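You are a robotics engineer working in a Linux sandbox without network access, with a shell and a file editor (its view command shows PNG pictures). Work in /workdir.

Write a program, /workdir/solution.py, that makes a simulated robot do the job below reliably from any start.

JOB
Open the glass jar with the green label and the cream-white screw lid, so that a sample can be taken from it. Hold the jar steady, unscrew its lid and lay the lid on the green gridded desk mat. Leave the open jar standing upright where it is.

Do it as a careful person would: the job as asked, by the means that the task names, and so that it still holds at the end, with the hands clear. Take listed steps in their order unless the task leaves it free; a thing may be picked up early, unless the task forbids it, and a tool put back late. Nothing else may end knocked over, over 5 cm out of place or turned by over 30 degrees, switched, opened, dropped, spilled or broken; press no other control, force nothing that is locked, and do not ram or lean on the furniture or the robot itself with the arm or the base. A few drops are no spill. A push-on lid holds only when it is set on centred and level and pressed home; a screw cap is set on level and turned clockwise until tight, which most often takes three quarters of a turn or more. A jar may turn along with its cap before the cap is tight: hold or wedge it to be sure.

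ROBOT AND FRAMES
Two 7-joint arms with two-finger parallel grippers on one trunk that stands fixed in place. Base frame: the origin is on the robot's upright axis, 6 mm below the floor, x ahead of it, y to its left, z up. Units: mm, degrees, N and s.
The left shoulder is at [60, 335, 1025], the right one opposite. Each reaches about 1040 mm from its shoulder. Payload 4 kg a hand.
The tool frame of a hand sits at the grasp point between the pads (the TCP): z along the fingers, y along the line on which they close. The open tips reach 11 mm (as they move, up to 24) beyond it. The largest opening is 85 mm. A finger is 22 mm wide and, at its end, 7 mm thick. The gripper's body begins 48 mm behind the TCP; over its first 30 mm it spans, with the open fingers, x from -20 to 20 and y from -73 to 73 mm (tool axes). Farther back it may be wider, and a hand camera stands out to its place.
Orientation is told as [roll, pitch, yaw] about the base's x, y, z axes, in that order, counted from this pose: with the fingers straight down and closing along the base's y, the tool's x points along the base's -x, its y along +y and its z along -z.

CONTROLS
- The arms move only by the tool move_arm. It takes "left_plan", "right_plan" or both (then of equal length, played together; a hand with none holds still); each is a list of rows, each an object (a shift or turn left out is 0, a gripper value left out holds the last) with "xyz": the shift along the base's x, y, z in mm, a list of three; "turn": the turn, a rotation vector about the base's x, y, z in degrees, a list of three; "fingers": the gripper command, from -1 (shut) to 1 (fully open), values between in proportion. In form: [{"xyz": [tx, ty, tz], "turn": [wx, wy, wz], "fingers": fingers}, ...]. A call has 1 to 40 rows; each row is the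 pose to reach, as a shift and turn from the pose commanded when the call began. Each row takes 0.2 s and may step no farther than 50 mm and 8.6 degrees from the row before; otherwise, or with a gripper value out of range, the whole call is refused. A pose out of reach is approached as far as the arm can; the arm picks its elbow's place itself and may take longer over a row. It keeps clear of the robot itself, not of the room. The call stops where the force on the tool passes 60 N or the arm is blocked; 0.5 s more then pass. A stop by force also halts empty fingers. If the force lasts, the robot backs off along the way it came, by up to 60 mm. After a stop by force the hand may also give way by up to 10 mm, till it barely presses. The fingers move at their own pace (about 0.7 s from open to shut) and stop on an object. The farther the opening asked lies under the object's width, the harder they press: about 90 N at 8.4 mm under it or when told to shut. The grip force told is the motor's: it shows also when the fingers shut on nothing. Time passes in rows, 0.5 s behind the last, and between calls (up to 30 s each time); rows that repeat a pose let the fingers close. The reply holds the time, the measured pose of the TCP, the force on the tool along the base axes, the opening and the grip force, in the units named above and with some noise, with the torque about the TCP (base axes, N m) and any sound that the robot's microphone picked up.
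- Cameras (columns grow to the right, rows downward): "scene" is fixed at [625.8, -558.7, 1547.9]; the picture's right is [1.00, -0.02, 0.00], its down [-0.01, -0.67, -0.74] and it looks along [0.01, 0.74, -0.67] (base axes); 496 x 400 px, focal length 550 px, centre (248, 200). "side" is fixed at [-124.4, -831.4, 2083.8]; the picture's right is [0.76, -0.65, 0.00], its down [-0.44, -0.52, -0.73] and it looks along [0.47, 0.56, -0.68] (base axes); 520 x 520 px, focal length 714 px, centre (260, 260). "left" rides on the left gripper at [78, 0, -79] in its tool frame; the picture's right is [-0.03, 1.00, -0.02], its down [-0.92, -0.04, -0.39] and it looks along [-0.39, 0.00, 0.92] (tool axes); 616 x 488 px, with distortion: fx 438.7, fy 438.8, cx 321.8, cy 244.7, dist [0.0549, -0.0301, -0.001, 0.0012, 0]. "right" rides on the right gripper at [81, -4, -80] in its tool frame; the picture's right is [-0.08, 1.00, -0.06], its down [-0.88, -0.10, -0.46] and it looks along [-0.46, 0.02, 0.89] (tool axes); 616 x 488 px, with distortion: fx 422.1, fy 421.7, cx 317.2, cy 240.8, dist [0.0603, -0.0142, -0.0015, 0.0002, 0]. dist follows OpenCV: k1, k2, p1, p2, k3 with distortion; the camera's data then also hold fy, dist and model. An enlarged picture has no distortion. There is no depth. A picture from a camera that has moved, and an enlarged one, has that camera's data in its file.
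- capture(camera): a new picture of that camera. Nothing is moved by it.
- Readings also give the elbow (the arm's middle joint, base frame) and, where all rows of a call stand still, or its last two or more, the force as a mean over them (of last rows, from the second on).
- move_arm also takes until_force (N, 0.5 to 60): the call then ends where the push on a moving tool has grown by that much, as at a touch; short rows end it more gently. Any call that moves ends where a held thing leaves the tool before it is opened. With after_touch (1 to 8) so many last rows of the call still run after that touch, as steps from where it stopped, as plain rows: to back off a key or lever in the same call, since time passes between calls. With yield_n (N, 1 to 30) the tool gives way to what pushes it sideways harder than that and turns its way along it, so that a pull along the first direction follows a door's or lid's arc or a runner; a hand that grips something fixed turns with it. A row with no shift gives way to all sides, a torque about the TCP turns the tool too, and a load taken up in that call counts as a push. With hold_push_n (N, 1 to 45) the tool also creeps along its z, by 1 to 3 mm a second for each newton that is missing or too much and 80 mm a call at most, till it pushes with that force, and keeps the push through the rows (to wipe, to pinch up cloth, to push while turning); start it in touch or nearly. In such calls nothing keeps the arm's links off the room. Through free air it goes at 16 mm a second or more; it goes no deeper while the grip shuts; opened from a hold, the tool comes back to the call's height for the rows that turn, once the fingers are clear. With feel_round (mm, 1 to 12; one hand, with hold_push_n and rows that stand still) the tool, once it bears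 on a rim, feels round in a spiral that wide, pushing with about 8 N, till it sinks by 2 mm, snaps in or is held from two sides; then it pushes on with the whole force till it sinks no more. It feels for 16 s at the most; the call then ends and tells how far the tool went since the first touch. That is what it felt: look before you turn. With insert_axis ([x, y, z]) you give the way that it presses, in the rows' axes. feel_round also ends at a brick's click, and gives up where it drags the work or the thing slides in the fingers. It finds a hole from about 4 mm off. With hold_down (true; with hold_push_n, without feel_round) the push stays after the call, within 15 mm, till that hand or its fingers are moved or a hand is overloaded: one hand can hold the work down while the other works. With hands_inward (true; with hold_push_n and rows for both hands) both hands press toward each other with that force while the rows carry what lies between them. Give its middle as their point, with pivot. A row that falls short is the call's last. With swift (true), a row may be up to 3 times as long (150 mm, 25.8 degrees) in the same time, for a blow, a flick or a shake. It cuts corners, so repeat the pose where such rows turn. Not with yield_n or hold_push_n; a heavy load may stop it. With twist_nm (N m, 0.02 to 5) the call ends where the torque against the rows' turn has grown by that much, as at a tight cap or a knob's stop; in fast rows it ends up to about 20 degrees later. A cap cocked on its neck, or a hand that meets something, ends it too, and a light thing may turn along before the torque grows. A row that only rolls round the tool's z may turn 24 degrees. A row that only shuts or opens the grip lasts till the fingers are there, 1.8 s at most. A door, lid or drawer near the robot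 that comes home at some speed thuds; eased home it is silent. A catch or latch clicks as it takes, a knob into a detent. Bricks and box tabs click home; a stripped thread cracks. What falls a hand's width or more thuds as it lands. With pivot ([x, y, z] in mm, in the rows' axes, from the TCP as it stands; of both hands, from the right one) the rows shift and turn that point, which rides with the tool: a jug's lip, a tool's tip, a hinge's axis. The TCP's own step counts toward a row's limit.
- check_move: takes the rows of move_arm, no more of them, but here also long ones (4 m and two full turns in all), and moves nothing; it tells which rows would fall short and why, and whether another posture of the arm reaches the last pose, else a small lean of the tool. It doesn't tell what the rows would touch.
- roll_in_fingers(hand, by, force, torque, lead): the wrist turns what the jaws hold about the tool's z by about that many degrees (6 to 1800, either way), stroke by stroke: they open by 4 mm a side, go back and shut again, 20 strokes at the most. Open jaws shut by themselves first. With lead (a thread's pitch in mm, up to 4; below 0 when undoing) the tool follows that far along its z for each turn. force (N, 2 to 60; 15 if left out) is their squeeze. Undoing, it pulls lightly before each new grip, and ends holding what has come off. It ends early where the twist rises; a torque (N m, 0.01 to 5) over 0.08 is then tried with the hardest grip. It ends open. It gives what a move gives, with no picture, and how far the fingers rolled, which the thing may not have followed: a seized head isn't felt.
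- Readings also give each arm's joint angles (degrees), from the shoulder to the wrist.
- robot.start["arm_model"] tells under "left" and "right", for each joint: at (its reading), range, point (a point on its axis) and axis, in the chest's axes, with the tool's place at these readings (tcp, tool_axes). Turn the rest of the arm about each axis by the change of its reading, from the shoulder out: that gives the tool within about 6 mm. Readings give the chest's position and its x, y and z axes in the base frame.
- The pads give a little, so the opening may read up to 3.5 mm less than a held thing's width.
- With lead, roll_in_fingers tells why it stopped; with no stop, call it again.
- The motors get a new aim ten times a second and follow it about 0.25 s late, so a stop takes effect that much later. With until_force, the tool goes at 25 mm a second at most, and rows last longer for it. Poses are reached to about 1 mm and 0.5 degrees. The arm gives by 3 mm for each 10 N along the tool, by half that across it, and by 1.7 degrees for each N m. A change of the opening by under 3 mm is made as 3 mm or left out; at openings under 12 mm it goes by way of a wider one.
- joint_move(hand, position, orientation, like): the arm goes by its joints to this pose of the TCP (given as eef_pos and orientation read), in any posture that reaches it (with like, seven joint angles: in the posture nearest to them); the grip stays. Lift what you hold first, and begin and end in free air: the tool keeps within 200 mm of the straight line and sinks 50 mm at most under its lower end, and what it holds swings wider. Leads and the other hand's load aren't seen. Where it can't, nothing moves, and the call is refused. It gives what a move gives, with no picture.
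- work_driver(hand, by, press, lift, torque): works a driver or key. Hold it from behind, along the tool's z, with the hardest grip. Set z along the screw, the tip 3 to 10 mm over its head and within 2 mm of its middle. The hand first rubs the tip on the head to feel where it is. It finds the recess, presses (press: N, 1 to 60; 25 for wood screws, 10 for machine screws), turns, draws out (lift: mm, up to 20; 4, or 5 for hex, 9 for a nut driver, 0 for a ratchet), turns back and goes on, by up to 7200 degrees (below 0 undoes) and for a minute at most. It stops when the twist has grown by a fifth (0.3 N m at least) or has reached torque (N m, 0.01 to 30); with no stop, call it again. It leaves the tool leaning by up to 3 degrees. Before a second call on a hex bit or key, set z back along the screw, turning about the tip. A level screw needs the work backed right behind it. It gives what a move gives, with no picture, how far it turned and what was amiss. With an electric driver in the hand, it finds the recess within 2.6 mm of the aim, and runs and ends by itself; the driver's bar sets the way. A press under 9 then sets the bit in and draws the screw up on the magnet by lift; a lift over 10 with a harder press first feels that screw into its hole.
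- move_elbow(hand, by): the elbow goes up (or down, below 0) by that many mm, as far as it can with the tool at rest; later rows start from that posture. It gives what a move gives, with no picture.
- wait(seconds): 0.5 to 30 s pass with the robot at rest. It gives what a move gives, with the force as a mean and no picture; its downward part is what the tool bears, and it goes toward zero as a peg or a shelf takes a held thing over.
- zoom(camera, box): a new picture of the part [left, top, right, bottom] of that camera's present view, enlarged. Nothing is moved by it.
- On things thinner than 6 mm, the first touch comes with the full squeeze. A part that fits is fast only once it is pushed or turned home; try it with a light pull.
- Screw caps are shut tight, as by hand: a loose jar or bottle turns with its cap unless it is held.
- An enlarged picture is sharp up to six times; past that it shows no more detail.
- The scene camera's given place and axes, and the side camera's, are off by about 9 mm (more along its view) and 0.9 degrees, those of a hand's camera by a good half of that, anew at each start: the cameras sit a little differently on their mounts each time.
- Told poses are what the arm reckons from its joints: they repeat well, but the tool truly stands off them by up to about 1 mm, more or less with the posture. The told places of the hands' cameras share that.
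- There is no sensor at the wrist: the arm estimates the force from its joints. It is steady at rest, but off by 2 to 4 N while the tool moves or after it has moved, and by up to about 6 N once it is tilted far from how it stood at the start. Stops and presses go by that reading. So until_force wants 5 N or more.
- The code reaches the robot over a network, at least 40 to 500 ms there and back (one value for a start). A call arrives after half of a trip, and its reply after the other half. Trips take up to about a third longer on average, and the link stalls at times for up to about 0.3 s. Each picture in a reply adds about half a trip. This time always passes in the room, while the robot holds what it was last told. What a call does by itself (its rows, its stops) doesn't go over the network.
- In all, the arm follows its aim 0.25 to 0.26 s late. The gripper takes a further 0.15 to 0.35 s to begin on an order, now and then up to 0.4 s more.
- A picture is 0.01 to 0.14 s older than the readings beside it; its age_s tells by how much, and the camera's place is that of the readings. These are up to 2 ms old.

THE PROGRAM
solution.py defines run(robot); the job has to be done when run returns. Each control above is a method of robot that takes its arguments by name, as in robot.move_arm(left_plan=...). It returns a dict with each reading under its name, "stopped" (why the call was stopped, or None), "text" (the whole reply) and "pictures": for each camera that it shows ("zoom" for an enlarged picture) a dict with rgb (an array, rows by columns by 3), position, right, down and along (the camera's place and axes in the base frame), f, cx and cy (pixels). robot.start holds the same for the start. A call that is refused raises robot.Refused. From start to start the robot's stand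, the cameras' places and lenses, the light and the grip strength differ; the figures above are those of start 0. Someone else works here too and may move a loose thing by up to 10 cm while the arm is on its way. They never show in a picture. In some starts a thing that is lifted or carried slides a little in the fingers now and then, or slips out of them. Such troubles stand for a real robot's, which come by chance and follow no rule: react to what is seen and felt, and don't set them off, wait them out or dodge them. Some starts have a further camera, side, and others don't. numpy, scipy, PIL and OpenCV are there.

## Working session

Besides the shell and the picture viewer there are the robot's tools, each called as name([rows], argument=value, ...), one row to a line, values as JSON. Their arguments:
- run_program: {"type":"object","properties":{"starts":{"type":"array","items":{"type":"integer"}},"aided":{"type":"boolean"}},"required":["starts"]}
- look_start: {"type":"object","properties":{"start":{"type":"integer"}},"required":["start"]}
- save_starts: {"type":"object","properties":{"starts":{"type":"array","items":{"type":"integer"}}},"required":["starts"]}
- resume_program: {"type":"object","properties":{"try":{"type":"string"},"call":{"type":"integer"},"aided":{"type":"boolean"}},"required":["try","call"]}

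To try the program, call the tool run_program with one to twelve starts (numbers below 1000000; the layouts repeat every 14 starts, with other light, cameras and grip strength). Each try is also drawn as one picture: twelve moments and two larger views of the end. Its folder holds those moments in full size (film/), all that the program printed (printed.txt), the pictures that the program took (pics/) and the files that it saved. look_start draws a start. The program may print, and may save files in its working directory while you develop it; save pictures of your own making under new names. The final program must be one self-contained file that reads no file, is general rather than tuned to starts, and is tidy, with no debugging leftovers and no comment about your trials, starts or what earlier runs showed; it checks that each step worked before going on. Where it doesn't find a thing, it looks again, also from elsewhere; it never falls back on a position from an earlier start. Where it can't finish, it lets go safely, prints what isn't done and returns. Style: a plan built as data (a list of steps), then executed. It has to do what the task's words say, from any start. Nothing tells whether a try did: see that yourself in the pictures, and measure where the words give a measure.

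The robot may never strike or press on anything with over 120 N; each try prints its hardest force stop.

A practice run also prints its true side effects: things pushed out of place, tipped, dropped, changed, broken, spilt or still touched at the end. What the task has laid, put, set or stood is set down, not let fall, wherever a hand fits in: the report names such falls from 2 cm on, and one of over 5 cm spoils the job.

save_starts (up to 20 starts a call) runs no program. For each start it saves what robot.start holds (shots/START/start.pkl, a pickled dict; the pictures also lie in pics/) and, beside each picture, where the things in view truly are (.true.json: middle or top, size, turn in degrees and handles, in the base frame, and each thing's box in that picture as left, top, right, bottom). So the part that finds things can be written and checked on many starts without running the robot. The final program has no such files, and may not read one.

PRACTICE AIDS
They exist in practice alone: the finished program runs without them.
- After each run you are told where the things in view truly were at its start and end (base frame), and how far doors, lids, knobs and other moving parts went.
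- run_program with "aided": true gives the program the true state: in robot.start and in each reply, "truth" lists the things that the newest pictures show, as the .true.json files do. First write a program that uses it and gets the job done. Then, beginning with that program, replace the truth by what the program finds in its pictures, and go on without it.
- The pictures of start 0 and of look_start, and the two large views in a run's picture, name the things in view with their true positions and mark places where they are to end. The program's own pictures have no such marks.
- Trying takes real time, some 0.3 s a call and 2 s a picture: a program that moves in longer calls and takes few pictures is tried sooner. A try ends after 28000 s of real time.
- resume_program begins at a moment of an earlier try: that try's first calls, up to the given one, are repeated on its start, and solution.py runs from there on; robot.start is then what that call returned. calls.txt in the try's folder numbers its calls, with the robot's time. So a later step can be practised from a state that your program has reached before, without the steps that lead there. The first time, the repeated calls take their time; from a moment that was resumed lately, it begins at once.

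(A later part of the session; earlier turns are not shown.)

run_program(starts=[41001,42009,43014,44021,45026,46011,47017,48026,49003,50020,51024,52019])

```text
start 41001: the program ran to its end; ended at 222 s after 171 calls; force stops 0; side effects: none; picture: runs/048_start41001/film.png
truly, at the start (base frame, mm): mayonnaise jar middle [808.0, 19.0, 836.0], turned -84.0 degrees; desk thermometer middle [722.0, 230.0, 783.0], turned -84.0 degrees; folded glasses middle [772.0, 251.0, 786.0], turned -79.0 degrees; pocket notebook middle [730.0, 406.0, 787.0], turned -68.0 degrees; pocket notebook middle [729.0, 409.0, 778.0], turned -76.0 degrees; pocket notebook middle [728.0, 413.0, 769.0], turned -84.0 degrees; lid middle [808.0, 19.0, 891.0], turned -84.0 degrees
truly, at the end (base frame, mm): mayonnaise jar middle [808.0, 19.0, 836.0], turned -84.0 degrees; computer mouse middle [841.0, -115.0, 794.0], turned -14.0 degrees; drawing tablet middle [841.0, -70.0, 772.0], turned -83.0 degrees; gridded desk mat middle [840.0, -124.0, 766.0], turned -84.0 degrees; lid middle [807.0, 128.0, 775.0], turned -154.0 degrees; desk thermometer middle [722.0, 230.0, 783.0], turned -84.0 degrees; keyboard space key middle [945.0, 108.0, 900.0], slid to -0.0 (shut 0.0, open 2.0); folded glasses middle [772.0, 251.0, 786.0], turned -79.0 degrees; keyboard n key middle [970.0, 98.0, 900.0], slid to -0.0 (shut 0.0, open 2.0); keyboard b key middle [968.0, 116.0, 900.0], slid to -0.0 (shut 0.0, open 2.0); keyboard v key middle [965.0, 135.0, 900.0], slid to -0.0 (shut 0.0, open 2.0); keyboard c key middle [963.0, 153.0, 900.0], slid to -0.0 (shut 0.0, open 2.0); keyboard scan key middle [1018.0, -80.0, 900.0], slid to -0.0 (shut 0.0, open 2.0); keyboard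 middle [991.0, 25.0, 891.0], turned -84.0 degrees; keyboard x key middle [961.0, 171.0, 900.0], slid to -0.0 (shut 0.0, open 2.0); keyboard m key middle [995.0, 32.0, 900.0], slid to -0.0 (shut 0.0, open 2.0)
truly, parts that move: desk lamp head turns from -70 (shut) to 15 (open) degrees: -0 at the start, -0 to -0 on the way, -0 at the end; keyboard space key slides from 0 (shut) to 2 (open) mm: -0 at the start, -0 to -0 on the way, -0 at the end; keyboard n key slides from 0 (shut) to 2 (open) mm: -0 at the start, -0 to -0 on the way, -0 at the end; keyboard b key slides from 0 (shut) to 2 (open) mm: -0 at the start, -0 to -0 on the way, -0 at the end; keyboard v key slides from 0 (shut) to 2 (open) mm: -0 at the start, -0 to -0 on the way, -0 at the end; keyboard c key slides from 0 (shut) to 2 (open) mm: -0 at the start, -0 to -0 on the way, -0 at the end; keyboard x key slides from 0 (shut) to 2 (open) mm: -0 at the start, -0 to -0 on the way, -0 at the end; keyboard k key slides from 0 (shut) to 2 (open) mm: -0 at the start, -0 to -0 on the way, -0 at the end
Done: the jar stands open and its lid lies on the mat.

start 42009: the program ran to its end; ended at 214 s after 169 calls; force stops 0; side effects: none; picture: runs/048_start42009/film.png
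truly, at the start (base frame, mm): mayonnaise jar middle [808.0, 19.0, 836.0], turned -84.0 degrees; desk thermometer middle [722.0, 230.0, 783.0], turned -84.0 degrees; folded glasses middle [772.0, 251.0, 786.0], turned -79.0 degrees; lid middle [808.0, 19.0, 891.0], turned -84.0 degrees; pocket notebook middle [730.0, 406.0, 787.0], turned -69.0 degrees; pocket notebook middle [729.0, 409.0, 778.0], turned -77.0 degrees; pocket notebook middle [728.0, 413.0, 769.0], turned -85.0 degrees; pin box lid middle [890.0, 249.0, 826.0], turned -84.0 degrees
truly, at the end (base frame, mm): mayonnaise jar middle [809.0, 19.0, 836.0], turned -84.0 degrees; computer mouse middle [841.0, -115.0, 794.0], turned -14.0 degrees; drawing tablet middle [841.0, -70.0, 772.0], turned -83.0 degrees; gridded desk mat middle [840.0, -124.0, 766.0], turned -84.0 degrees; lid middle [800.0, 126.0, 775.0], turned -153.0 degrees; desk thermometer middle [722.0, 230.0, 783.0], turned -84.0 degrees; keyboard space key middle [945.0, 108.0, 900.0], slid to -0.0 (shut 0.0, open 2.0); folded glasses middle [772.0, 251.0, 786.0], turned -79.0 degrees; keyboard n key middle [970.0, 98.0, 900.0], slid to -0.0 (shut 0.0, open 2.0); keyboard b key middle [968.0, 116.0, 900.0], slid to -0.0 (shut 0.0, open 2.0); keyboard v key middle [965.0, 134.0, 900.0], slid to -0.0 (shut 0.0, open 2.0); keyboard c key middle [963.0, 153.0, 900.0], slid to -0.0 (shut 0.0, open 2.0); keyboard scan key middle [1018.0, -80.0, 900.0], slid to -0.0 (shut 0.0, open 2.0); keyboard middle [991.0, 25.0, 891.0], turned -84.0 degrees; keyboard x key middle [961.0, 171.0, 900.0], slid to -0.0 (shut 0.0, open 2.0); keyboard m key middle [995.0, 32.0, 900.0], slid to -0.0 (shut 0.0, open 2.0)
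truly, parts that move: keyboard space key slides from 0 (shut) to 2 (open) mm: -0 at the start, -0 to -0 on the way, -0 at the end; keyboard n key slides from 0 (shut) to 2 (open) mm: -0 at the start, -0 to -0 on the way, -0 at the end; keyboard b key slides from 0 (shut) to 2 (open) mm: -0 at the start, -0 to -0 on the way, -0 at the end; keyboard v key slides from 0 (shut) to 2 (open) mm: -0 at the start, -0 to -0 on the way, -0 at the end; keyboard c key slides from 0 (shut) to 2 (open) mm: -0 at the start, -0 to -0 on the way, -0 at the end; keyboard x key slides from 0 (shut) to 2 (open) mm: -0 at the start, -0 to -0 on the way, -0 at the end; keyboard k key slides from 0 (shut) to 2 (open) mm: -0 at the start, -0 to -0 on the way, -0 at the end; keyboard j key slides from 0 (shut) to 2 (open) mm: -0 at the start, -0 to -0 on the way, -0 at the end
Done: the jar stands open and its lid lies on the mat.

start 43014: the program ran to its end; ended at 395 s after 331 calls; force stops 0; side effects: none; picture: runs/048_start43014/film.png
truly, at the start (base frame, mm): mayonnaise jar middle [896.0, 12.0, 799.0], turned -48.0 degrees; key case middle [696.0, 388.0, 1143.0], turned -48.0 degrees; pocket notebook middle [620.0, 278.0, 751.0], turned -40.0 degrees; pocket notebook middle [618.0, 281.0, 742.0], turned -48.0 degrees; pocket notebook middle [615.0, 283.0, 733.0], turned -56.0 degrees; desk thermometer middle [713.0, 128.0, 748.0], turned -48.0 degrees; cord sample ring middle [595.0, 421.0, 1445.0], turned -48.0 degrees; coiled headphone lead middle [775.0, 459.0, 1098.0], turned -48.0 degrees
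truly, at the end (base frame, mm): mayonnaise jar middle [901.0, 12.0, 799.0], turned -45.0 degrees; lid middle [833.0, 94.0, 739.0], turned -112.0 degrees; desk thermometer middle [713.0, 128.0, 748.0], turned -48.0 degrees; keyboard space key middle [953.0, 157.0, 857.0], slid to -0.0 (shut 0.0, open 2.0); folded glasses middle [740.0, 172.0, 749.0], turned -43.0 degrees; computer mouse middle [994.0, -70.0, 758.0], turned 22.0 degrees; keyboard c key middle [942.0, 202.0, 857.0], slid to -0.0 (shut 0.0, open 2.0); keyboard v key middle [954.0, 189.0, 857.0], slid to -0.0 (shut 0.0, open 2.0); keyboard x key middle [931.0, 215.0, 857.0], slid to -0.0 (shut 0.0, open 2.0); keyboard b key middle [966.0, 176.0, 857.0], slid to -0.0 (shut 0.0, open 2.0); keyboard w key middle [919.0, 228.0, 857.0], slid to -0.0 (shut 0.0, open 2.0); keyboard n key middle [978.0, 163.0, 857.0], slid to -0.0 (shut 0.0, open 2.0); drawing tablet middle [970.0, -36.0, 736.0], turned -47.0 degrees; keyboard f key middle [963.0, 205.0, 857.0], slid to -0.0 (shut 0.0, open 2.0); keyboard d key middle [952.0, 218.0, 857.0], slid to -0.0 (shut 0.0, open 2.0); keyboard g key middle [975.0, 192.0, 857.0], slid to -0.0 (shut 0.0, open 2.0)
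truly, parts that move: keyboard space key slides from 0 (shut) to 2 (open) mm: -0 at the start, -0 to -0 on the way, -0 at the end; keyboard x key slides from 0 (shut) to 2 (open) mm: -0 at the start, -0 to -0 on the way, -0 at the end; keyboard c key slides from 0 (shut) to 2 (open) mm: -0 at the start, -0 to -0 on the way, -0 at the end; keyboard w key slides from 0 (shut) to 2 (open) mm: -0 at the start, -0 to -0 on the way, -0 at the end; keyboard v key slides from 0 (shut) to 2 (open) mm: -0 at the start, -0 to -0 on the way, -0 at the end; keyboard b key slides from 0 (shut) to 2 (open) mm: -0 at the start, -0 to -0 on the way, -0 at the end; keyboard n key slides from 0 (shut) to 2 (open) mm: -0 at the start, -0 to -0 on the way, -0 at the end; keyboard d key slides from 0 (shut) to 2 (open) mm: -0 at the start, -0 to -0 on the way, -0 at the end
Could not lay the lid on the mat: the lid is nowhere to be seen.
Could not lay the lid on the mat: the lid is nowhere to be seen.
Could not lay the lid on the mat: the lid is nowhere to be seen.
Could not lay the lid on the mat: the lid is nowhere to be seen.
Could not lay the lid on the mat: the lid is nowhere to be seen.
Could not lay the lid on the mat: the lid is nowhere to be seen.
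Could not lay the lid on the mat: the lid is nowhere to be seen.
Not done: lay the lid on the mat; see that the jar stands in its place.

start 44021: the program ran to its end; ended at 282 s after 179 calls; force stops 0; side effects: none; picture: runs/048_start44021/film.png
truly, at the start (base frame, mm): mayonnaise jar middle [841.0, 0.0, 820.0], turned -89.0 degrees; colour pencil middle [782.0, -345.0, 758.0], turned 173.0 degrees; desk lamp head middle [845.0, -375.0, 1271.0], turned to -0.0 degrees (shut -70.0, open 15.0)
truly, at the end (base frame, mm): mayonnaise jar middle [841.0, 0.0, 820.0], turned -88.0 degrees; computer mouse middle [862.0, -125.0, 780.0], turned -19.0 degrees; drawing tablet middle [866.0, -85.0, 760.0], turned -88.0 degrees; gridded desk mat middle [860.0, -142.0, 754.0], turned -89.0 degrees; lid middle [844.0, 99.0, 763.0], turned -170.0 degrees; desk thermometer middle [776.0, 210.0, 772.0], turned -89.0 degrees; keyboard space key middle [981.0, 73.0, 883.0], slid to -0.0 (shut 0.0, open 2.0); folded glasses middle [827.0, 226.0, 772.0], turned -84.0 degrees; keyboard scan key middle [1035.0, -114.0, 883.0], slid to -0.0 (shut 0.0, open 2.0); keyboard middle [1019.0, -11.0, 876.0], turned -89.0 degrees; keyboard n key middle [1004.0, 62.0, 883.0], slid to -0.0 (shut 0.0, open 2.0); keyboard b key middle [1004.0, 79.0, 883.0], slid to -0.0 (shut 0.0, open 2.0); binder clip middle [901.0, -276.0, 763.0], turned -59.0 degrees; keyboard save key middle [1037.0, -171.0, 883.0], slid to -0.0 (shut 0.0, open 2.0); keyboard v key middle [1003.0, 97.0, 883.0], slid to -0.0 (shut 0.0, open 2.0); keyboard m key middle [1023.0, -4.0, 883.0], slid to -0.0 (shut 0.0, open 2.0)
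truly, parts that move: desk lamp head turns from -70 (shut) to 15 (open) degrees: -0 at the start, -0 to -0 on the way, -0 at the end; keyboard space key slides from 0 (shut) to 2 (open) mm: -0 at the start, -0 to -0 on the way, -0 at the end; keyboard n key slides from 0 (shut) to 2 (open) mm: -0 at the start, -0 to -0 on the way, -0 at the end; keyboard b key slides from 0 (shut) to 2 (open) mm: -0 at the start, -0 to -0 on the way, -0 at the end; keyboard v key slides from 0 (shut) to 2 (open) mm: -0 at the start, -0 to -0 on the way, -0 at the end; keyboard c key slides from 0 (shut) to 2 (open) mm: -0 at the start, -0 to -0 on the way, -0 at the end; keyboard x key slides from 0 (shut) to 2 (open) mm: -0 at the start, -0 to -0 on the way, -0 at the end; keyboard k key slides from 0 (shut) to 2 (open) mm: -0 at the start, -0 to -0 on the way, -0 at the end
Done: the jar stands open and its lid lies on the mat.

start 45026: the program ran to its end; ended at 220 s after 177 calls; force stops 0; side effects: none; picture: runs/048_start45026/film.png
truly, at the start (base frame, mm): mayonnaise jar middle [700.0, -15.0, 804.0], turned -93.0 degrees; desk thermometer middle [650.0, 213.0, 750.0], turned -91.0 degrees; lid middle [700.0, -15.0, 862.0], turned -93.0 degrees; folded glasses middle [704.0, 210.0, 750.0], turned -88.0 degrees; desk lamp head middle [673.0, -387.0, 1231.0], turned to -0.0 degrees (shut -70.0, open 15.0); colour pencil middle [615.0, -353.0, 735.0], turned 169.0 degrees; computer mouse middle [710.0, -146.0, 759.0], turned -23.0 degrees; plug charger middle [697.0, -339.0, 743.0], turned -73.0 degrees; gridded desk mat middle [707.0, -156.0, 731.0], turned -93.0 degrees; colour pencil middle [647.0, -396.0, 735.0], turned 153.0 degrees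; pin box lid middle [815.0, 189.0, 788.0], turned -93.0 degrees; binder clip middle [737.0, -285.0, 740.0], turned -63.0 degrees; desk lamp upper arm middle [646.0, -526.0, 1151.0], turned to -0.1 degrees (shut -30.0, open 30.0); pocket notebook middle [695.0, 372.0, 751.0], turned -85.0 degrees; drawing tablet middle [717.0, -103.0, 736.0], turned -92.0 degrees; keyboard space key middle [844.0, 47.0, 859.0], slid to -0.0 (shut 0.0, open 2.0)
truly, at the end (base frame, mm): mayonnaise jar middle [700.0, -15.0, 804.0], turned -98.0 degrees; computer mouse middle [710.0, -146.0, 759.0], turned -23.0 degrees; drawing tablet middle [717.0, -103.0, 736.0], turned -92.0 degrees; gridded desk mat middle [707.0, -156.0, 731.0], turned -93.0 degrees; lid middle [702.0, 93.0, 741.0], turned -163.0 degrees; keyboard scan key middle [882.0, -143.0, 859.0], slid to -0.0 (shut 0.0, open 2.0); keyboard space key middle [844.0, 47.0, 859.0], slid to -0.0 (shut 0.0, open 2.0); desk thermometer middle [650.0, 213.0, 750.0], turned -91.0 degrees; keyboard save key middle [879.0, -199.0, 859.0], slid to -0.0 (shut 0.0, open 2.0); keyboard middle [874.0, -39.0, 851.0], turned -93.0 degrees; binder clip middle [737.0, -285.0, 740.0], turned -63.0 degrees; keyboard m key middle [879.0, -33.0, 859.0], slid to -0.0 (shut 0.0, open 2.0); folded glasses middle [704.0, 210.0, 750.0], turned -88.0 degrees; keyboard enter key middle [893.0, -74.0, 859.0], slid to -0.0 (shut 0.0, open 2.0); plug charger middle [697.0, -339.0, 743.0], turned -73.0 degrees; keyboard l key middle [880.0, -15.0, 859.0], slid to -0.0 (shut 0.0, open 2.0)
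truly, parts that move: desk lamp head turns from -70 (shut) to 15 (open) degrees: -0 at the start, -0 to -0 on the way, -0 at the end; desk lamp upper arm turns from -30 (shut) to 30 (open) degrees: -0.1 at the start, -0.1 to -0.1 on the way, -0.1 at the end; keyboard space key slides from 0 (shut) to 2 (open) mm: -0 at the start, -0 to -0 on the way, -0 at the end; desk lamp push switch slides from 0 (shut) to 2 (open) mm: -0 at the start, -0 to -0 on the way, -0 at the end; keyboard w key slides from 0 (shut) to 2 (open) mm: -0 at the start, -0 to -0 on the way, -0 at the end; keyboard x key slides from 0 (shut) to 2 (open) mm: -0 at the start, -0 to -0 on the way, -0 at the end; keyboard c key slides from 0 (shut) to 2 (open) mm: -0 at the start, -0 to -0 on the way, -0 at the end; keyboard v key slides from 0 (shut) to 2 (open) mm: -0 at the start, -0 to -0 on the way, -0 at the end
Done: the jar stands open and its lid lies on the mat.

start 46011: the program ran to its end; ended at 279 s after 191 calls; force stops 0; side effects: none; picture: runs/048_start46011/film.png
truly, at the start (base frame, mm): mayonnaise jar middle [881.0, 109.0, 904.0], turned -41.0 degrees; pocket notebook middle [536.0, 371.0, 843.0], turned -33.0 degrees; key case middle [606.0, 505.0, 1288.0], turned -41.0 degrees; pocket notebook middle [533.0, 374.0, 834.0], turned -41.0 degrees
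truly, at the end (base frame, mm): mayonnaise jar middle [883.0, 110.0, 904.0], turned -42.0 degrees; keyboard space key middle [926.0, 279.0, 965.0], slid to -0.0 (shut 0.0, open 3.0); lid middle [794.0, 181.0, 832.0], turned -117.0 degrees; desk thermometer middle [672.0, 196.0, 841.0], turned -29.0 degrees; keyboard c key middle [908.0, 329.0, 965.0], slid to -0.0 (shut 0.0, open 3.0); keyboard v key middle [923.0, 316.0, 965.0], slid to -0.0 (shut 0.0, open 3.0); keyboard x key middle [893.0, 342.0, 965.0], slid to -0.0 (shut 0.0, open 3.0); keyboard b key middle [938.0, 303.0, 965.0], slid to -0.0 (shut 0.0, open 3.0); keyboard w key middle [878.0, 355.0, 965.0], slid to -0.0 (shut 0.0, open 3.0); keyboard n key middle [953.0, 289.0, 965.0], slid to -0.0 (shut 0.0, open 3.0); folded glasses middle [685.0, 268.0, 841.0], turned -36.0 degrees; pin box lid middle [780.0, 352.0, 889.0], turned -41.0 degrees; keyboard d key middle [916.0, 348.0, 965.0], slid to -0.0 (shut 0.0, open 3.0); keyboard f key middle [931.0, 335.0, 965.0], slid to -0.0 (shut 0.0, open 3.0); keyboard s key middle [902.0, 361.0, 965.0], slid to -0.0 (shut 0.0, open 3.0); keyboard g key middle [946.0, 322.0, 965.0], slid to -0.0 (shut 0.0, open 3.0)
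truly, parts that move: keyboard w key slides from 0 (shut) to 3 (open) mm: -0 at the start, -0 to -0 on the way, -0 at the end; keyboard space key slides from 0 (shut) to 3 (open) mm: -0 at the start, -0 to -0 on the way, -0 at the end; keyboard c key slides from 0 (shut) to 3 (open) mm: -0 at the start, -0 to -0 on the way, -0 at the end; keyboard v key slides from 0 (shut) to 3 (open) mm: -0 at the start, -0 to -0 on the way, -0 at the end; keyboard x key slides from 0 (shut) to 3 (open) mm: -0 at the start, -0 to -0 on the way, -0 at the end; keyboard b key slides from 0 (shut) to 3 (open) mm: -0 at the start, -0 to -0 on the way, -0 at the end; keyboard n key slides from 0 (shut) to 3 (open) mm: -0 at the start, -0 to -0 on the way, -0 at the end; keyboard f key slides from 0 (shut) to 3 (open) mm: -0 at the start, -0 to -0 on the way, -0 at the end
Done: the jar stands open and its lid lies on the mat.

start 47017: the program ran to its end; ended at 224 s after 167 calls; force stops 0; side effects: none; picture: runs/048_start47017/film.png
truly, at the start (base frame, mm): mayonnaise jar middle [841.0, 0.0, 820.0], turned -89.0 degrees; colour pencil middle [782.0, -345.0, 758.0], turned 173.0 degrees; lid middle [841.0, 0.0, 871.0], turned -89.0 degrees; computer mouse middle [862.0, -125.0, 780.0], turned -19.0 degrees
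truly, at the end (base frame, mm): mayonnaise jar middle [841.0, -1.0, 820.0], turned -89.0 degrees; computer mouse middle [862.0, -125.0, 780.0], turned -19.0 degrees; drawing tablet middle [866.0, -85.0, 760.0], turned -88.0 degrees; gridded desk mat middle [860.0, -142.0, 754.0], turned -89.0 degrees; lid middle [840.0, 100.0, 763.0], turned 161.0 degrees; desk thermometer middle [776.0, 210.0, 772.0], turned -89.0 degrees; keyboard space key middle [981.0, 73.0, 883.0], slid to -0.0 (shut 0.0, open 2.0); folded glasses middle [827.0, 226.0, 772.0], turned -84.0 degrees; keyboard scan key middle [1035.0, -114.0, 883.0], slid to -0.0 (shut 0.0, open 2.0); keyboard n key middle [1004.0, 62.0, 883.0], slid to -0.0 (shut 0.0, open 2.0); keyboard middle [1019.0, -11.0, 876.0], turned -89.0 degrees; keyboard b key middle [1004.0, 79.0, 883.0], slid to -0.0 (shut 0.0, open 2.0); binder clip middle [901.0, -276.0, 763.0], turned -59.0 degrees; keyboard v key middle [1003.0, 97.0, 883.0], slid to -0.0 (shut 0.0, open 2.0); keyboard save key middle [1037.0, -171.0, 883.0], slid to -0.0 (shut 0.0, open 2.0); keyboard m key middle [1023.0, -4.0, 883.0], slid to -0.0 (shut 0.0, open 2.0)
truly, parts that move: desk lamp head turns from -70 (shut) to 15 (open) degrees: -0 at the start, -0 to -0 on the way, -0 at the end; keyboard space key slides from 0 (shut) to 2 (open) mm: -0 at the start, -0 to -0 on the way, -0 at the end; keyboard n key slides from 0 (shut) to 2 (open) mm: -0 at the start, -0 to -0 on the way, -0 at the end; keyboard b key slides from 0 (shut) to 2 (open) mm: -0 at the start, -0 to -0 on the way, -0 at the end; keyboard v key slides from 0 (shut) to 2 (open) mm: -0 at the start, -0 to -0 on the way, -0 at the end; keyboard c key slides from 0 (shut) to 2 (open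) mm: -0 at the start, -0 to -0 on the way, -0 at the end; keyboard k key slides from 0 (shut) to 2 (open) mm: -0 at the start, -0 to -0 on the way, -0 at the end; keyboard l key slides from 0 (shut) to 2 (open) mm: -0 at the start, -0 to -0 on the way, -0 at the end
Done: the jar stands open and its lid lies on the mat.

start 48026: the program ran to its end; ended at 222 s after 170 calls; force stops 0; side effects: none; picture: runs/048_start48026/film.png
truly, at the start (base frame, mm): mayonnaise jar middle [896.0, 12.0, 799.0], turned -48.0 degrees; key case middle [696.0, 388.0, 1143.0], turned -48.0 degrees; pocket notebook middle [620.0, 278.0, 751.0], turned -40.0 degrees; pocket notebook middle [618.0, 281.0, 742.0], turned -48.0 degrees; pocket notebook middle [615.0, 283.0, 733.0], turned -56.0 degrees; desk thermometer middle [713.0, 128.0, 748.0], turned -48.0 degrees; coiled headphone lead middle [775.0, 459.0, 1098.0], turned -48.0 degrees
truly, at the end (base frame, mm): mayonnaise jar middle [897.0, 12.0, 799.0], turned -48.0 degrees; keyboard space key middle [953.0, 157.0, 857.0], slid to -0.0 (shut 0.0, open 2.0); desk thermometer middle [713.0, 128.0, 748.0], turned -48.0 degrees; lid middle [835.0, 89.0, 739.0], turned -116.0 degrees; keyboard x key middle [931.0, 215.0, 857.0], slid to -0.0 (shut 0.0, open 2.0); keyboard c key middle [942.0, 202.0, 857.0], slid to -0.0 (shut 0.0, open 2.0); keyboard w key middle [919.0, 228.0, 857.0], slid to -0.0 (shut 0.0, open 2.0); folded glasses middle [740.0, 172.0, 749.0], turned -43.0 degrees; keyboard v key middle [954.0, 189.0, 857.0], slid to -0.0 (shut 0.0, open 2.0); keyboard b key middle [966.0, 176.0, 857.0], slid to -0.0 (shut 0.0, open 2.0); keyboard n key middle [978.0, 163.0, 857.0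], slid to -0.0 (shut 0.0, open 2.0); keyboard d key middle [952.0, 218.0, 857.0], slid to -0.0 (shut 0.0, open 2.0); keyboard s key middle [940.0, 231.0, 857.0], slid to -0.0 (shut 0.0, open 2.0); keyboard f key middle [963.0, 205.0, 857.0], slid to -0.0 (shut 0.0, open 2.0); keyboard q key middle [928.0, 244.0, 857.0], slid to -0.0 (shut 0.0, open 2.0); keyboard g key middle [975.0, 192.0, 857.0], slid to -0.0 (shut 0.0, open 2.0)
truly, parts that move: keyboard space key slides from 0 (shut) to 2 (open) mm: -0 at the start, -0 to -0 on the way, -0 at the end; keyboard c key slides from 0 (shut) to 2 (open) mm: -0 at the start, -0 to -0 on the way, -0 at the end; keyboard x key slides from 0 (shut) to 2 (open) mm: -0 at the start, -0 to -0 on the way, -0 at the end; keyboard v key slides from 0 (shut) to 2 (open) mm: -0 at the start, -0 to -0 on the way, -0 at the end; keyboard w key slides from 0 (shut) to 2 (open) mm: -0 at the start, -0 to -0 on the way, -0 at the end; keyboard b key slides from 0 (shut) to 2 (open) mm: -0 at the start, -0 to -0 on the way, -0 at the end; keyboard n key slides from 0 (shut) to 2 (open) mm: -0 at the start, -0 to -0 on the way, -0 at the end; keyboard d key slides from 0 (shut) to 2 (open) mm: -0 at the start, -0 to -0 on the way, -0 at the end
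Done: the jar stands open and its lid lies on the mat.

start 49003: the program ran to its end; ended at 304 s after 186 calls; force stops 0; side effects: none; picture: runs/048_start49003/film.png
truly, at the start (base frame, mm): mayonnaise jar middle [903.0, -14.0, 819.0], turned -49.0 degrees; key case middle [700.0, 375.0, 1176.0], turned -49.0 degrees; pocket notebook middle [623.0, 272.0, 771.0], turned -36.0 degrees; pocket notebook middle [620.0, 275.0, 762.0], turned -44.0 degrees; pocket notebook middle [618.0, 278.0, 753.0], turned -52.0 degrees; desk thermometer middle [699.0, 118.0, 770.0], turned -36.0 degrees; folded glasses middle [744.0, 151.0, 768.0], turned -44.0 degrees; crumpled tissue middle [754.0, 309.0, 776.0], its own corners [[685.0, 338.0, 786.0], [705.0, 341.0, 754.0], [818.0, 277.0, 765.0], [792.0, 251.0, 792.0]], 30% lying open; coiled phone lead middle [758.0, 266.0, 760.0], turned -49.0 degrees; coiled headphone lead middle [783.0, 447.0, 1129.0], turned -49.0 degrees; pin box lid middle [840.0, 216.0, 814.0], turned -49.0 degrees; felt pen middle [778.0, 418.0, 853.0], turned -63.0 degrees; felt pen middle [793.0, 393.0, 840.0], turned -62.0 degrees; felt pen middle [802.0, 400.0, 844.0], turned -54.0 degrees; pin box middle [840.0, 216.0, 784.0], turned -49.0 degrees; felt pen middle [770.0, 439.0, 832.0], turned -63.0 degrees
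truly, at the end (base frame, mm): mayonnaise jar middle [905.0, -14.0, 819.0], turned -49.0 degrees; keyboard space key middle [963.0, 134.0, 881.0], slid to -0.0 (shut 0.0, open 2.0); lid middle [849.0, 76.0, 760.0], turned -94.0 degrees; keyboard c key middle [953.0, 181.0, 881.0], slid to -0.0 (shut 0.0, open 2.0); keyboard x key middle [941.0, 195.0, 881.0], slid to -0.0 (shut 0.0, open 2.0); desk thermometer middle [699.0, 118.0, 770.0], turned -36.0 degrees; keyboard v key middle [965.0, 167.0, 881.0], slid to -0.0 (shut 0.0, open 2.0); keyboard w key middle [929.0, 208.0, 881.0], slid to -0.0 (shut 0.0, open 2.0); folded glasses middle [744.0, 151.0, 768.0], turned -44.0 degrees; keyboard b key middle [977.0, 154.0, 881.0], slid to -0.0 (shut 0.0, open 2.0); pin box lid middle [840.0, 216.0, 814.0], turned -49.0 degrees; keyboard n key middle [989.0, 140.0, 881.0], slid to -0.0 (shut 0.0, open 2.0); keyboard d key middle [962.0, 197.0, 881.0], slid to -0.0 (shut 0.0, open 2.0); keyboard s key middle [950.0, 211.0, 881.0], slid to -0.0 (shut 0.0, open 2.0); keyboard f key middle [974.0, 184.0, 881.0], slid to -0.0 (shut 0.0, open 2.0); keyboard q key middle [938.0, 224.0, 881.0], slid to -0.0 (shut 0.0, open 2.0)
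truly, parts that move: keyboard w key slides from 0 (shut) to 2 (open) mm: -0 at the start, -0 to -0 on the way, -0 at the end; keyboard space key slides from 0 (shut) to 2 (open) mm: -0 at the start, -0 to -0 on the way, -0 at the end; keyboard x key slides from 0 (shut) to 2 (open) mm: -0 at the start, -0 to -0 on the way, -0 at the end; keyboard c key slides from 0 (shut) to 2 (open) mm: -0 at the start, -0 to -0 on the way, -0 at the end; keyboard v key slides from 0 (shut) to 2 (open) mm: -0 at the start, -0 to -0 on the way, -0 at the end; keyboard b key slides from 0 (shut) to 2 (open) mm: -0 at the start, -0 to -0 on the way, -0 at the end; keyboard n key slides from 0 (shut) to 2 (open) mm: -0 at the start, -0 to -0 on the way, -0 at the end; keyboard d key slides from 0 (shut) to 2 (open) mm: -0 at the start, -0 to -0 on the way, -0 at the end
Done: the jar stands open and its lid lies on the mat.

start 50020: the program ran to its end; ended at 224 s after 155 calls; force stops 0; side effects: none; picture: runs/048_start50020/film.png
truly, at the start (base frame, mm): mayonnaise jar middle [794.0, 10.0, 905.0], turned -85.0 degrees
truly, at the end (base frame, mm): mayonnaise jar middle [794.0, 10.0, 905.0], turned -86.0 degrees; computer mouse middle [827.0, -133.0, 858.0], turned -15.0 degrees; drawing tablet middle [828.0, -83.0, 833.0], turned -84.0 degrees; lid middle [770.0, 135.0, 837.0], turned 164.0 degrees; gridded desk mat middle [825.0, -144.0, 827.0], turned -85.0 degrees; desk thermometer middle [707.0, 237.0, 847.0], turned -85.0 degrees; keyboard space key middle [942.0, 101.0, 970.0], slid to -0.0 (shut 0.0, open 3.0); keyboard n key middle [969.0, 90.0, 970.0], slid to -0.0 (shut 0.0, open 3.0); keyboard b key middle [967.0, 110.0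, 970.0], slid to -0.0 (shut 0.0, open 3.0); keyboard v key middle [965.0, 129.0, 970.0], slid to -0.0 (shut 0.0, open 3.0); folded glasses middle [769.0, 261.0, 845.0], turned -80.0 degrees; keyboard c key middle [963.0, 149.0, 970.0], slid to -0.0 (shut 0.0, open 3.0); keyboard middle [990.0, 11.0, 961.0], turned -85.0 degrees; keyboard scan key middle [1016.0, -101.0, 970.0], slid to -0.0 (shut 0.0, open 3.0); keyboard x key middle [962.0, 169.0, 970.0], slid to -0.0 (shut 0.0, open 3.0); keyboard m key middle [995.0, 19.0, 970.0], slid to -0.0 (shut 0.0, open 3.0)
truly, parts that move: desk lamp head turns from -70 (shut) to 15 (open) degrees: -0 at the start, -0 to -0 on the way, -0 at the end; keyboard space key slides from 0 (shut) to 3 (open) mm: -0 at the start, -0 to -0 on the way, -0 at the end; keyboard n key slides from 0 (shut) to 3 (open) mm: -0 at the start, -0 to -0 on the way, -0 at the end; keyboard b key slides from 0 (shut) to 3 (open) mm: -0 at the start, -0 to -0 on the way, -0 at the end; keyboard v key slides from 0 (shut) to 3 (open) mm: -0 at the start, -0 to -0 on the way, -0 at the end; keyboard c key slides from 0 (shut) to 3 (open) mm: -0 at the start, -0 to -0 on the way, -0 at the end; keyboard x key slides from 0 (shut) to 3 (open) mm: -0 at the start, -0 to -0 on the way, -0 at the end; keyboard k key slides from 0 (shut) to 3 (open) mm: -0 at the start, -0 to -0 on the way, -0 at the end
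Done: the jar stands open and its lid lies on the mat.

start 51024: the program ran to its end; ended at 245 s after 162 calls; force stops 0; side effects: none; picture: runs/048_start51024/film.png
truly, at the start (base frame, mm): mayonnaise jar middle [881.0, 26.0, 822.0], turned -45.0 degrees; key case middle [655.0, 405.0, 1182.0], turned -45.0 degrees; pocket notebook middle [583.0, 288.0, 774.0], turned -37.0 degrees; pocket notebook middle [580.0, 291.0, 766.0], turned -45.0 degrees; pocket notebook middle [577.0, 293.0, 757.0], turned -53.0 degrees; felt pen middle [721.0, 444.0, 859.0], turned -62.0 degrees; coiled headphone lead middle [734.0, 482.0, 1135.0], turned -45.0 degrees; felt pen middle [735.0, 420.0, 849.0], turned -62.0 degrees; crumpled tissue middle [711.0, 330.0, 779.0], its own corners [[649.0, 368.0, 791.0], [669.0, 372.0, 757.0], [759.0, 278.0, 776.0], [749.0, 278.0, 807.0]], 28% lying open; felt pen middle [744.0, 428.0, 853.0], turned -53.0 degrees; felt pen middle [711.0, 469.0, 841.0], turned -63.0 degrees; desk thermometer middle [677.0, 137.0, 772.0], turned -52.0 degrees; coiled phone lead middle [720.0, 299.0, 764.0], turned -45.0 degrees; folded glasses middle [712.0, 184.0, 771.0], turned -40.0 degrees; felt pen middle [760.0, 435.0, 835.0], turned -62.0 degrees; felt pen middle [734.0, 483.0, 847.0], turned -62.0 degrees
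truly, at the end (base frame, mm): mayonnaise jar middle [882.0, 26.0, 822.0], turned -46.0 degrees; keyboard space key middle [933.0, 179.0, 886.0], slid to -0.0 (shut 0.0, open 2.0); lid middle [812.0, 103.0, 764.0], turned -124.0 degrees; desk thermometer middle [677.0, 137.0, 772.0], turned -52.0 degrees; keyboard x key middle [907.0, 238.0, 886.0], slid to -0.0 (shut 0.0, open 2.0); keyboard c key middle [919.0, 225.0, 886.0], slid to -0.0 (shut 0.0, open 2.0); keyboard w key middle [894.0, 251.0, 886.0], slid to -0.0 (shut 0.0, open 2.0); keyboard v key middle [932.0, 212.0, 886.0], slid to -0.0 (shut 0.0, open 2.0); folded glasses middle [712.0, 184.0, 771.0], turned -40.0 degrees; keyboard b key middle [945.0, 199.0, 886.0], slid to -0.0 (shut 0.0, open 2.0); keyboard n key middle [958.0, 186.0, 886.0], slid to -0.0 (shut 0.0, open 2.0); pin box lid middle [804.0, 254.0, 815.0], turned -45.0 degrees; keyboard d key middle [928.0, 242.0, 886.0], slid to -0.0 (shut 0.0, open 2.0); keyboard s key middle [915.0, 255.0, 886.0], slid to -0.0 (shut 0.0, open 2.0); keyboard f key middle [941.0, 229.0, 886.0], slid to -0.0 (shut 0.0, open 2.0); keyboard q key middle [903.0, 268.0, 886.0], slid to -0.0 (shut 0.0, open 2.0)
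truly, parts that move: keyboard w key slides from 0 (shut) to 2 (open) mm: -0 at the start, -0 to -0 on the way, -0 at the end; keyboard space key slides from 0 (shut) to 2 (open) mm: -0 at the start, -0 to -0 on the way, -0 at the end; keyboard c key slides from 0 (shut) to 2 (open) mm: -0 at the start, -0 to -0 on the way, -0 at the end; keyboard v key slides from 0 (shut) to 2 (open) mm: -0 at the start, -0 to -0 on the way, -0 at the end; keyboard x key slides from 0 (shut) to 2 (open) mm: -0 at the start, -0 to -0 on the way, -0 at the end; keyboard b key slides from 0 (shut) to 2 (open) mm: -0 at the start, -0 to -0 on the way, -0 at the end; keyboard n key slides from 0 (shut) to 2 (open) mm: -0 at the start, -0 to -0 on the way, -0 at the end; keyboard d key slides from 0 (shut) to 2 (open) mm: -0 at the start, -0 to -0 on the way, -0 at the end
Done: the jar stands open and its lid lies on the mat.

start 52019: the program ran to its end; ended at 258 s after 162 calls; force stops 0; side effects: none; picture: runs/048_start52019/film.png
truly, at the start (base frame, mm): mayonnaise jar middle [808.0, 19.0, 836.0], turned -84.0 degrees
truly, at the end (base frame, mm): mayonnaise jar middle [808.0, 19.0, 836.0], turned -84.0 degrees; computer mouse middle [841.0, -115.0, 794.0], turned -14.0 degrees; drawing tablet middle [841.0, -70.0, 772.0], turned -83.0 degrees; lid middle [783.0, 125.0, 775.0], turned 178.0 degrees; gridded desk mat middle [840.0, -124.0, 766.0], turned -84.0 degrees; desk thermometer middle [722.0, 230.0, 783.0], turned -84.0 degrees; keyboard space key middle [945.0, 108.0, 900.0], slid to -0.0 (shut 0.0, open 2.0); folded glasses middle [772.0, 251.0, 786.0], turned -79.0 degrees; keyboard n key middle [970.0, 98.0, 900.0], slid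 to -0.0 (shut 0.0, open 2.0); keyboard b key middle [968.0, 116.0, 900.0], slid to -0.0 (shut 0.0, open 2.0); keyboard v key middle [965.0, 135.0, 900.0], slid to -0.0 (shut 0.0, open 2.0); keyboard c key middle [963.0, 153.0, 900.0], slid to -0.0 (shut 0.0, open 2.0); keyboard scan key middle [1018.0, -80.0, 900.0], slid to -0.0 (shut 0.0, open 2.0); keyboard middle [991.0, 25.0, 891.0], turned -84.0 degrees; keyboard x key middle [961.0, 171.0, 900.0], slid to -0.0 (shut 0.0, open 2.0); keyboard m key middle [995.0, 32.0, 900.0], slid to -0.0 (shut 0.0, open 2.0)
truly, parts that move: desk lamp head turns from -70 (shut) to 15 (open) degrees: -0 at the start, -0 to -0 on the way, -0 at the end; keyboard space key slides from 0 (shut) to 2 (open) mm: -0 at the start, -0 to -0 on the way, -0 at the end; keyboard n key slides from 0 (shut) to 2 (open) mm: -0 at the start, -0 to -0 on the way, -0 at the end; keyboard b key slides from 0 (shut) to 2 (open) mm: -0 at the start, -0 to -0 on the way, -0 at the end; keyboard v key slides from 0 (shut) to 2 (open) mm: -0 at the start, -0 to -0 on the way, -0 at the end; keyboard c key slides from 0 (shut) to 2 (open) mm: -0 at the start, -0 to -0 on the way, -0 at the end; keyboard x key slides from 0 (shut) to 2 (open) mm: -0 at the start, -0 to -0 on the way, -0 at the end; keyboard j key slides from 0 (shut) to 2 (open) mm: -0 at the start, -0 to -0 on the way, -0 at the end
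Done: the jar stands open and its lid lies on the mat.
```

```bash
cd /workdir && python st.py 048 | cut -c1-170; grep -E "FIT|SEARCH|SPOT|touch_down|mounts" runs/048_start43014/log.txt | tr -s ' ' | cut -c1-150 | awk 'NR<=45 || /mounts/'; ls runs/048_start43014/pics | grep png | sed -n 24,40p | tr '\n' ' '
```

```text
048_start41001 L9 head ('-58', '-15') str 8 ey 275.0 q3 -10.0 q6 -40.0 ow (78.7, 78.7) F 14 dip ['60'] share ['79.4'] gap [-0.2] []  
048_start42009 L9 head ('-58', '-21') str 8 ey 331.0 q3 -13.0 q6 -44.0 ow (78.9, 78.9) F 11 dip ['60'] share ['80.3'] gap [-0.7] []  
048_start43014 L6 head ('-51', '-20') str 9 ey 316.0 q3 -16.0 q6 -33.0 ow (72.0, 84.8) F 9 dip ['50'] share ['100.', '100.'] gap [4.6, 9.1, 9.4, 9.6, 9.2] ['the lid is no
048_start44021 L5 head ('-58', '-20') str 8 ey 317.0 q3 -15.0 q6 -38.0 ow (74.4, 74.4) F 9 dip ['60'] share ['100.'] gap [-1.9] []  
048_start45026 L2 head ('-64', '-21') str 8 ey 261.0 q3 0.0 q6 -55.0 ow (80.4, 79.2) F 13 dip ['60'] share ['76.1'] gap [2.1] []  
048_start46011 L7 head ('-44', '-17') str 11 ey 367.0 q3 -15.0 q6 -31.0 ow (81.5, 81.2) F 6 dip ['54'] share ['100.'] gap [2.4] []  
048_start47017 L5 head ('-58', '-19') str 7 ey 292.0 q3 -13.0 q6 -39.0 ow (74.5, 74.5) F 11 dip ['60'] share ['100.'] gap [-1.9] []  
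048_start48026 L6 head ('-50', '-22') str 9 ey 313.0 q3 -14.0 q6 -34.0 ow (72.0, 72.0) F 10 dip ['50'] share ['99.1'] gap [-3.2] []  
048_start49003 L3 head ('-52', '-22') str 10 ey 296.0 q3 -15.0 q6 -30.0 ow (82.3, 82.3) F 6 dip ['46'] share ['99.7'] gap [-1.3] []  
048_start50020 L12 head ('-59', '-15') str 6 ey 331.0 q3 -13.0 q6 -34.0 ow (82.1, 82.1) F 13 dip ['60'] share ['86.1'] gap [-0.1] []  
048_start51024 L8 head ('-49', '-19') str 8 ey 322.0 q3 -14.0 q6 -34.0 ow (78.1, 78.1) F 14 dip ['54'] share ['100.'] gap [-0.5] []  
048_start52019 L9 head ('-58', '-23') str 8 ey 324.0 q3 -18.0 q6 -45.0 ow (78.7, 78.7) F 8 dip ['60'] share ['80.6'] gap [0.7] []  
 SEARCH [890. 20. 864.] 2.53
 SEARCH [898. 20. 854.] 2.69
 FIT#38 lid_outline ['x', 'y', 'z', 'radius'] [895.5 12.9 861.2] [62.2 17. ] moved [-2.5 -7.1 7.2] q 0.74
 FIT#38 lid_outline ['x', 'y', 'z', 'radius', 'height'] [895.7 12.9 861.3] [61.9 18.1] moved [0.2 0. 0.1] q 0.73
 FIT#38 lid_outline ['x', 'y', 'z', 'radius'] [895. 13.1 862.2] [61.7 17. ] moved [-3. -6.9 -6.8] q 0.77
 FIT#38 lid_outline ['x', 'y', 'z', 'radius', 'height'] [895.6 12.9 861.6] [61.9 17.8] moved [ 0.5 -0.2 -0.6] q 0.73
 FIT#38 lid_outline ['x', 'y', 'z', 'radius'] [895.3 12.9 861.3] [62.2 17. ] moved [ -2.7 -7.1 -22.7] q 0.75
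 FIT#38 lid_outline ['x', 'y', 'z', 'radius', 'height'] [896. 12.8 860.4] [62.5 17. ] moved [ 0.7 -0.1 -0.9] q 0.73
 FIT#38 body_outline ['radius', 'height'] [895.6 12.9 861.6] [ 73.6 125.6] moved [0. 0. 0.] q 0.84
 FIT#46 lid_outline ['x', 'y'] [895.7 12.8 861.6] [61.9 17.8] moved [ 0.2 -0.1 0. ] q 0.66
 FIT#49 lid_outline ['x', 'y'] [895.8 12.9 861.6] [61.9 17.8] moved [0.1 0.1 0. ] q 0.71
 FIT#65 lid_outline ['x', 'y', 'z'] [895.6 10.8 863.4] [61.9 17.8] moved [-0.2 -2.1 1.8] q 0.74
 FIT#154 lid_outline ['x', 'y', 'z'] [899.5 12.8 864.1] [61.9 17.8] moved [ 3.9 2. -3.2] q 0.68
 SPOT [837.1 98.4 725.5] heading -18 desk -47.8 share [100.] None
 FIT#164 lid_outline ['x', 'y', 'z'] [832. 97.7 775.9] [61.9 17.8] moved [-5.1 -0.7 2.6] q 0.58
 touch_down 4.6427469557283985
 SEARCH [830.5 93.8 752.4] 2.00
 FIT#174 lid_outline ['x', 'y', 'z'] [836.5 98.3 751.4] [61.9 17.8] moved [ 6. 4.5 -1. ] q 0.70
 SEARCH [1010.5 -89.2 752.4] 1.04
 FIT#174 lid_outline ['x', 'y', 'z'] [1012.4 -85.9 748.3] [61.9 17.8] moved [ 1.9 3.3 -4.1] q 0.48
 SEARCH [821.5 153.8 871.6] 1.00
 FIT#174 lid_outline ['x', 'y', 'z'] [821.8 162. 864.7] [61.9 17.8] moved [ 0.3 8.2 -6.9] q 0.39
 SEARCH [863.5 -20.2 871.6] 0.73
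 FIT#174 lid_outline ['x', 'y', 'z'] [875.5 -8.6 860.6] [61.9 17.8] moved [ 12. 11.6 -11. ] q 0.53
 SEARCH [986.5 -47.2 752.4] 0.71
 SEARCH [854.5 252.8 743.4] 0.51
 FIT#174 lid_outline ['x', 'y', 'z'] [858.4 262.2 750.3] [61.9 17.8] moved [3.8 9.5 6.9] q 0.27
 SEARCH [830.5 96.8 752.4] 4.00
 FIT#180 lid_outline ['x', 'y', 'z'] [836.6 98.3 751.8] [61.9 17.8] moved [ 6. 1.5 -0.6] q 0.69
 SEARCH [1001.5 -86.2 752.4] 1.76
 FIT#180 lid_outline ['x', 'y', 'z'] [1008.7 -85.6 755.7] [61.9 17.8] moved [7.1 0.6 3.3] q 0.49
 SEARCH [986.5 -47.2 752.4] 1.24
 FIT#180 lid_outline ['x', 'y', 'z'] [989.7 -43.8 750.2] [61.9 17.8] moved [ 3.1 3.4 -2.1] q 0.47
 SEARCH [815.5 162.8 871.6] 1.22
 FIT#180 lid_outline ['x', 'y', 'z'] [821.9 162.2 865.1] [61.9 17.8] moved [ 6.4 -0.6 -6.5] q 0.31
 SEARCH [962.5 141.8 871.6] 0.82
 FIT#180 lid_outline ['x', 'y', 'z'] [975.5 150. 865.1] [61.9 17.8] moved [12.9 8.2 -6.5] q 0.39
 SEARCH [863.5 -20.2 871.6] 0.77
 FIT#180 lid_outline ['x', 'y', 'z'] [877.3 -7. 856.4] [61.9 17.8] moved [ 13.8 13.2 -15.2] q 0.47
 SEARCH [830.5 96.8 752.4] 6.00
 FIT#188 lid_outline ['x', 'y', 'z'] [836.8 98.3 749.9] [61.9 17.8] moved [ 6.2 1.5 -2.4] q 0.67
 SEARCH [1010.5 -89.2 752.4] 2.62
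 FIT#188 lid_outline ['x', 'y', 'z'] [1009. -86.5 754.9] [61.9 17.8] moved [-1.5 2.7 2.5] q 0.44
 SEARCH [986.5 -50.2 752.4] 1.98
 FIT#188 lid_outline ['x', 'y', 'z'] [987.8 -44. 751.2] [61.9 17.8] moved [ 1.3 6.2 -1.2] q 0.43
mounts [-3.72, -1.41, -0.88, -0.53, 0.7, 0.12, -2.73, -0.09, 0.39, -0.12, -0.0, 0.72]
057_right.png 075_left.png 076_right.png 179_left.png 180_right.png 191_left.png 192_right.png 202_left.png 203_right.png 209_left.png 210_right.png 217_left.png 218_right.png 223_left.png 224_right.png 229_left.png 230_right.png 
```

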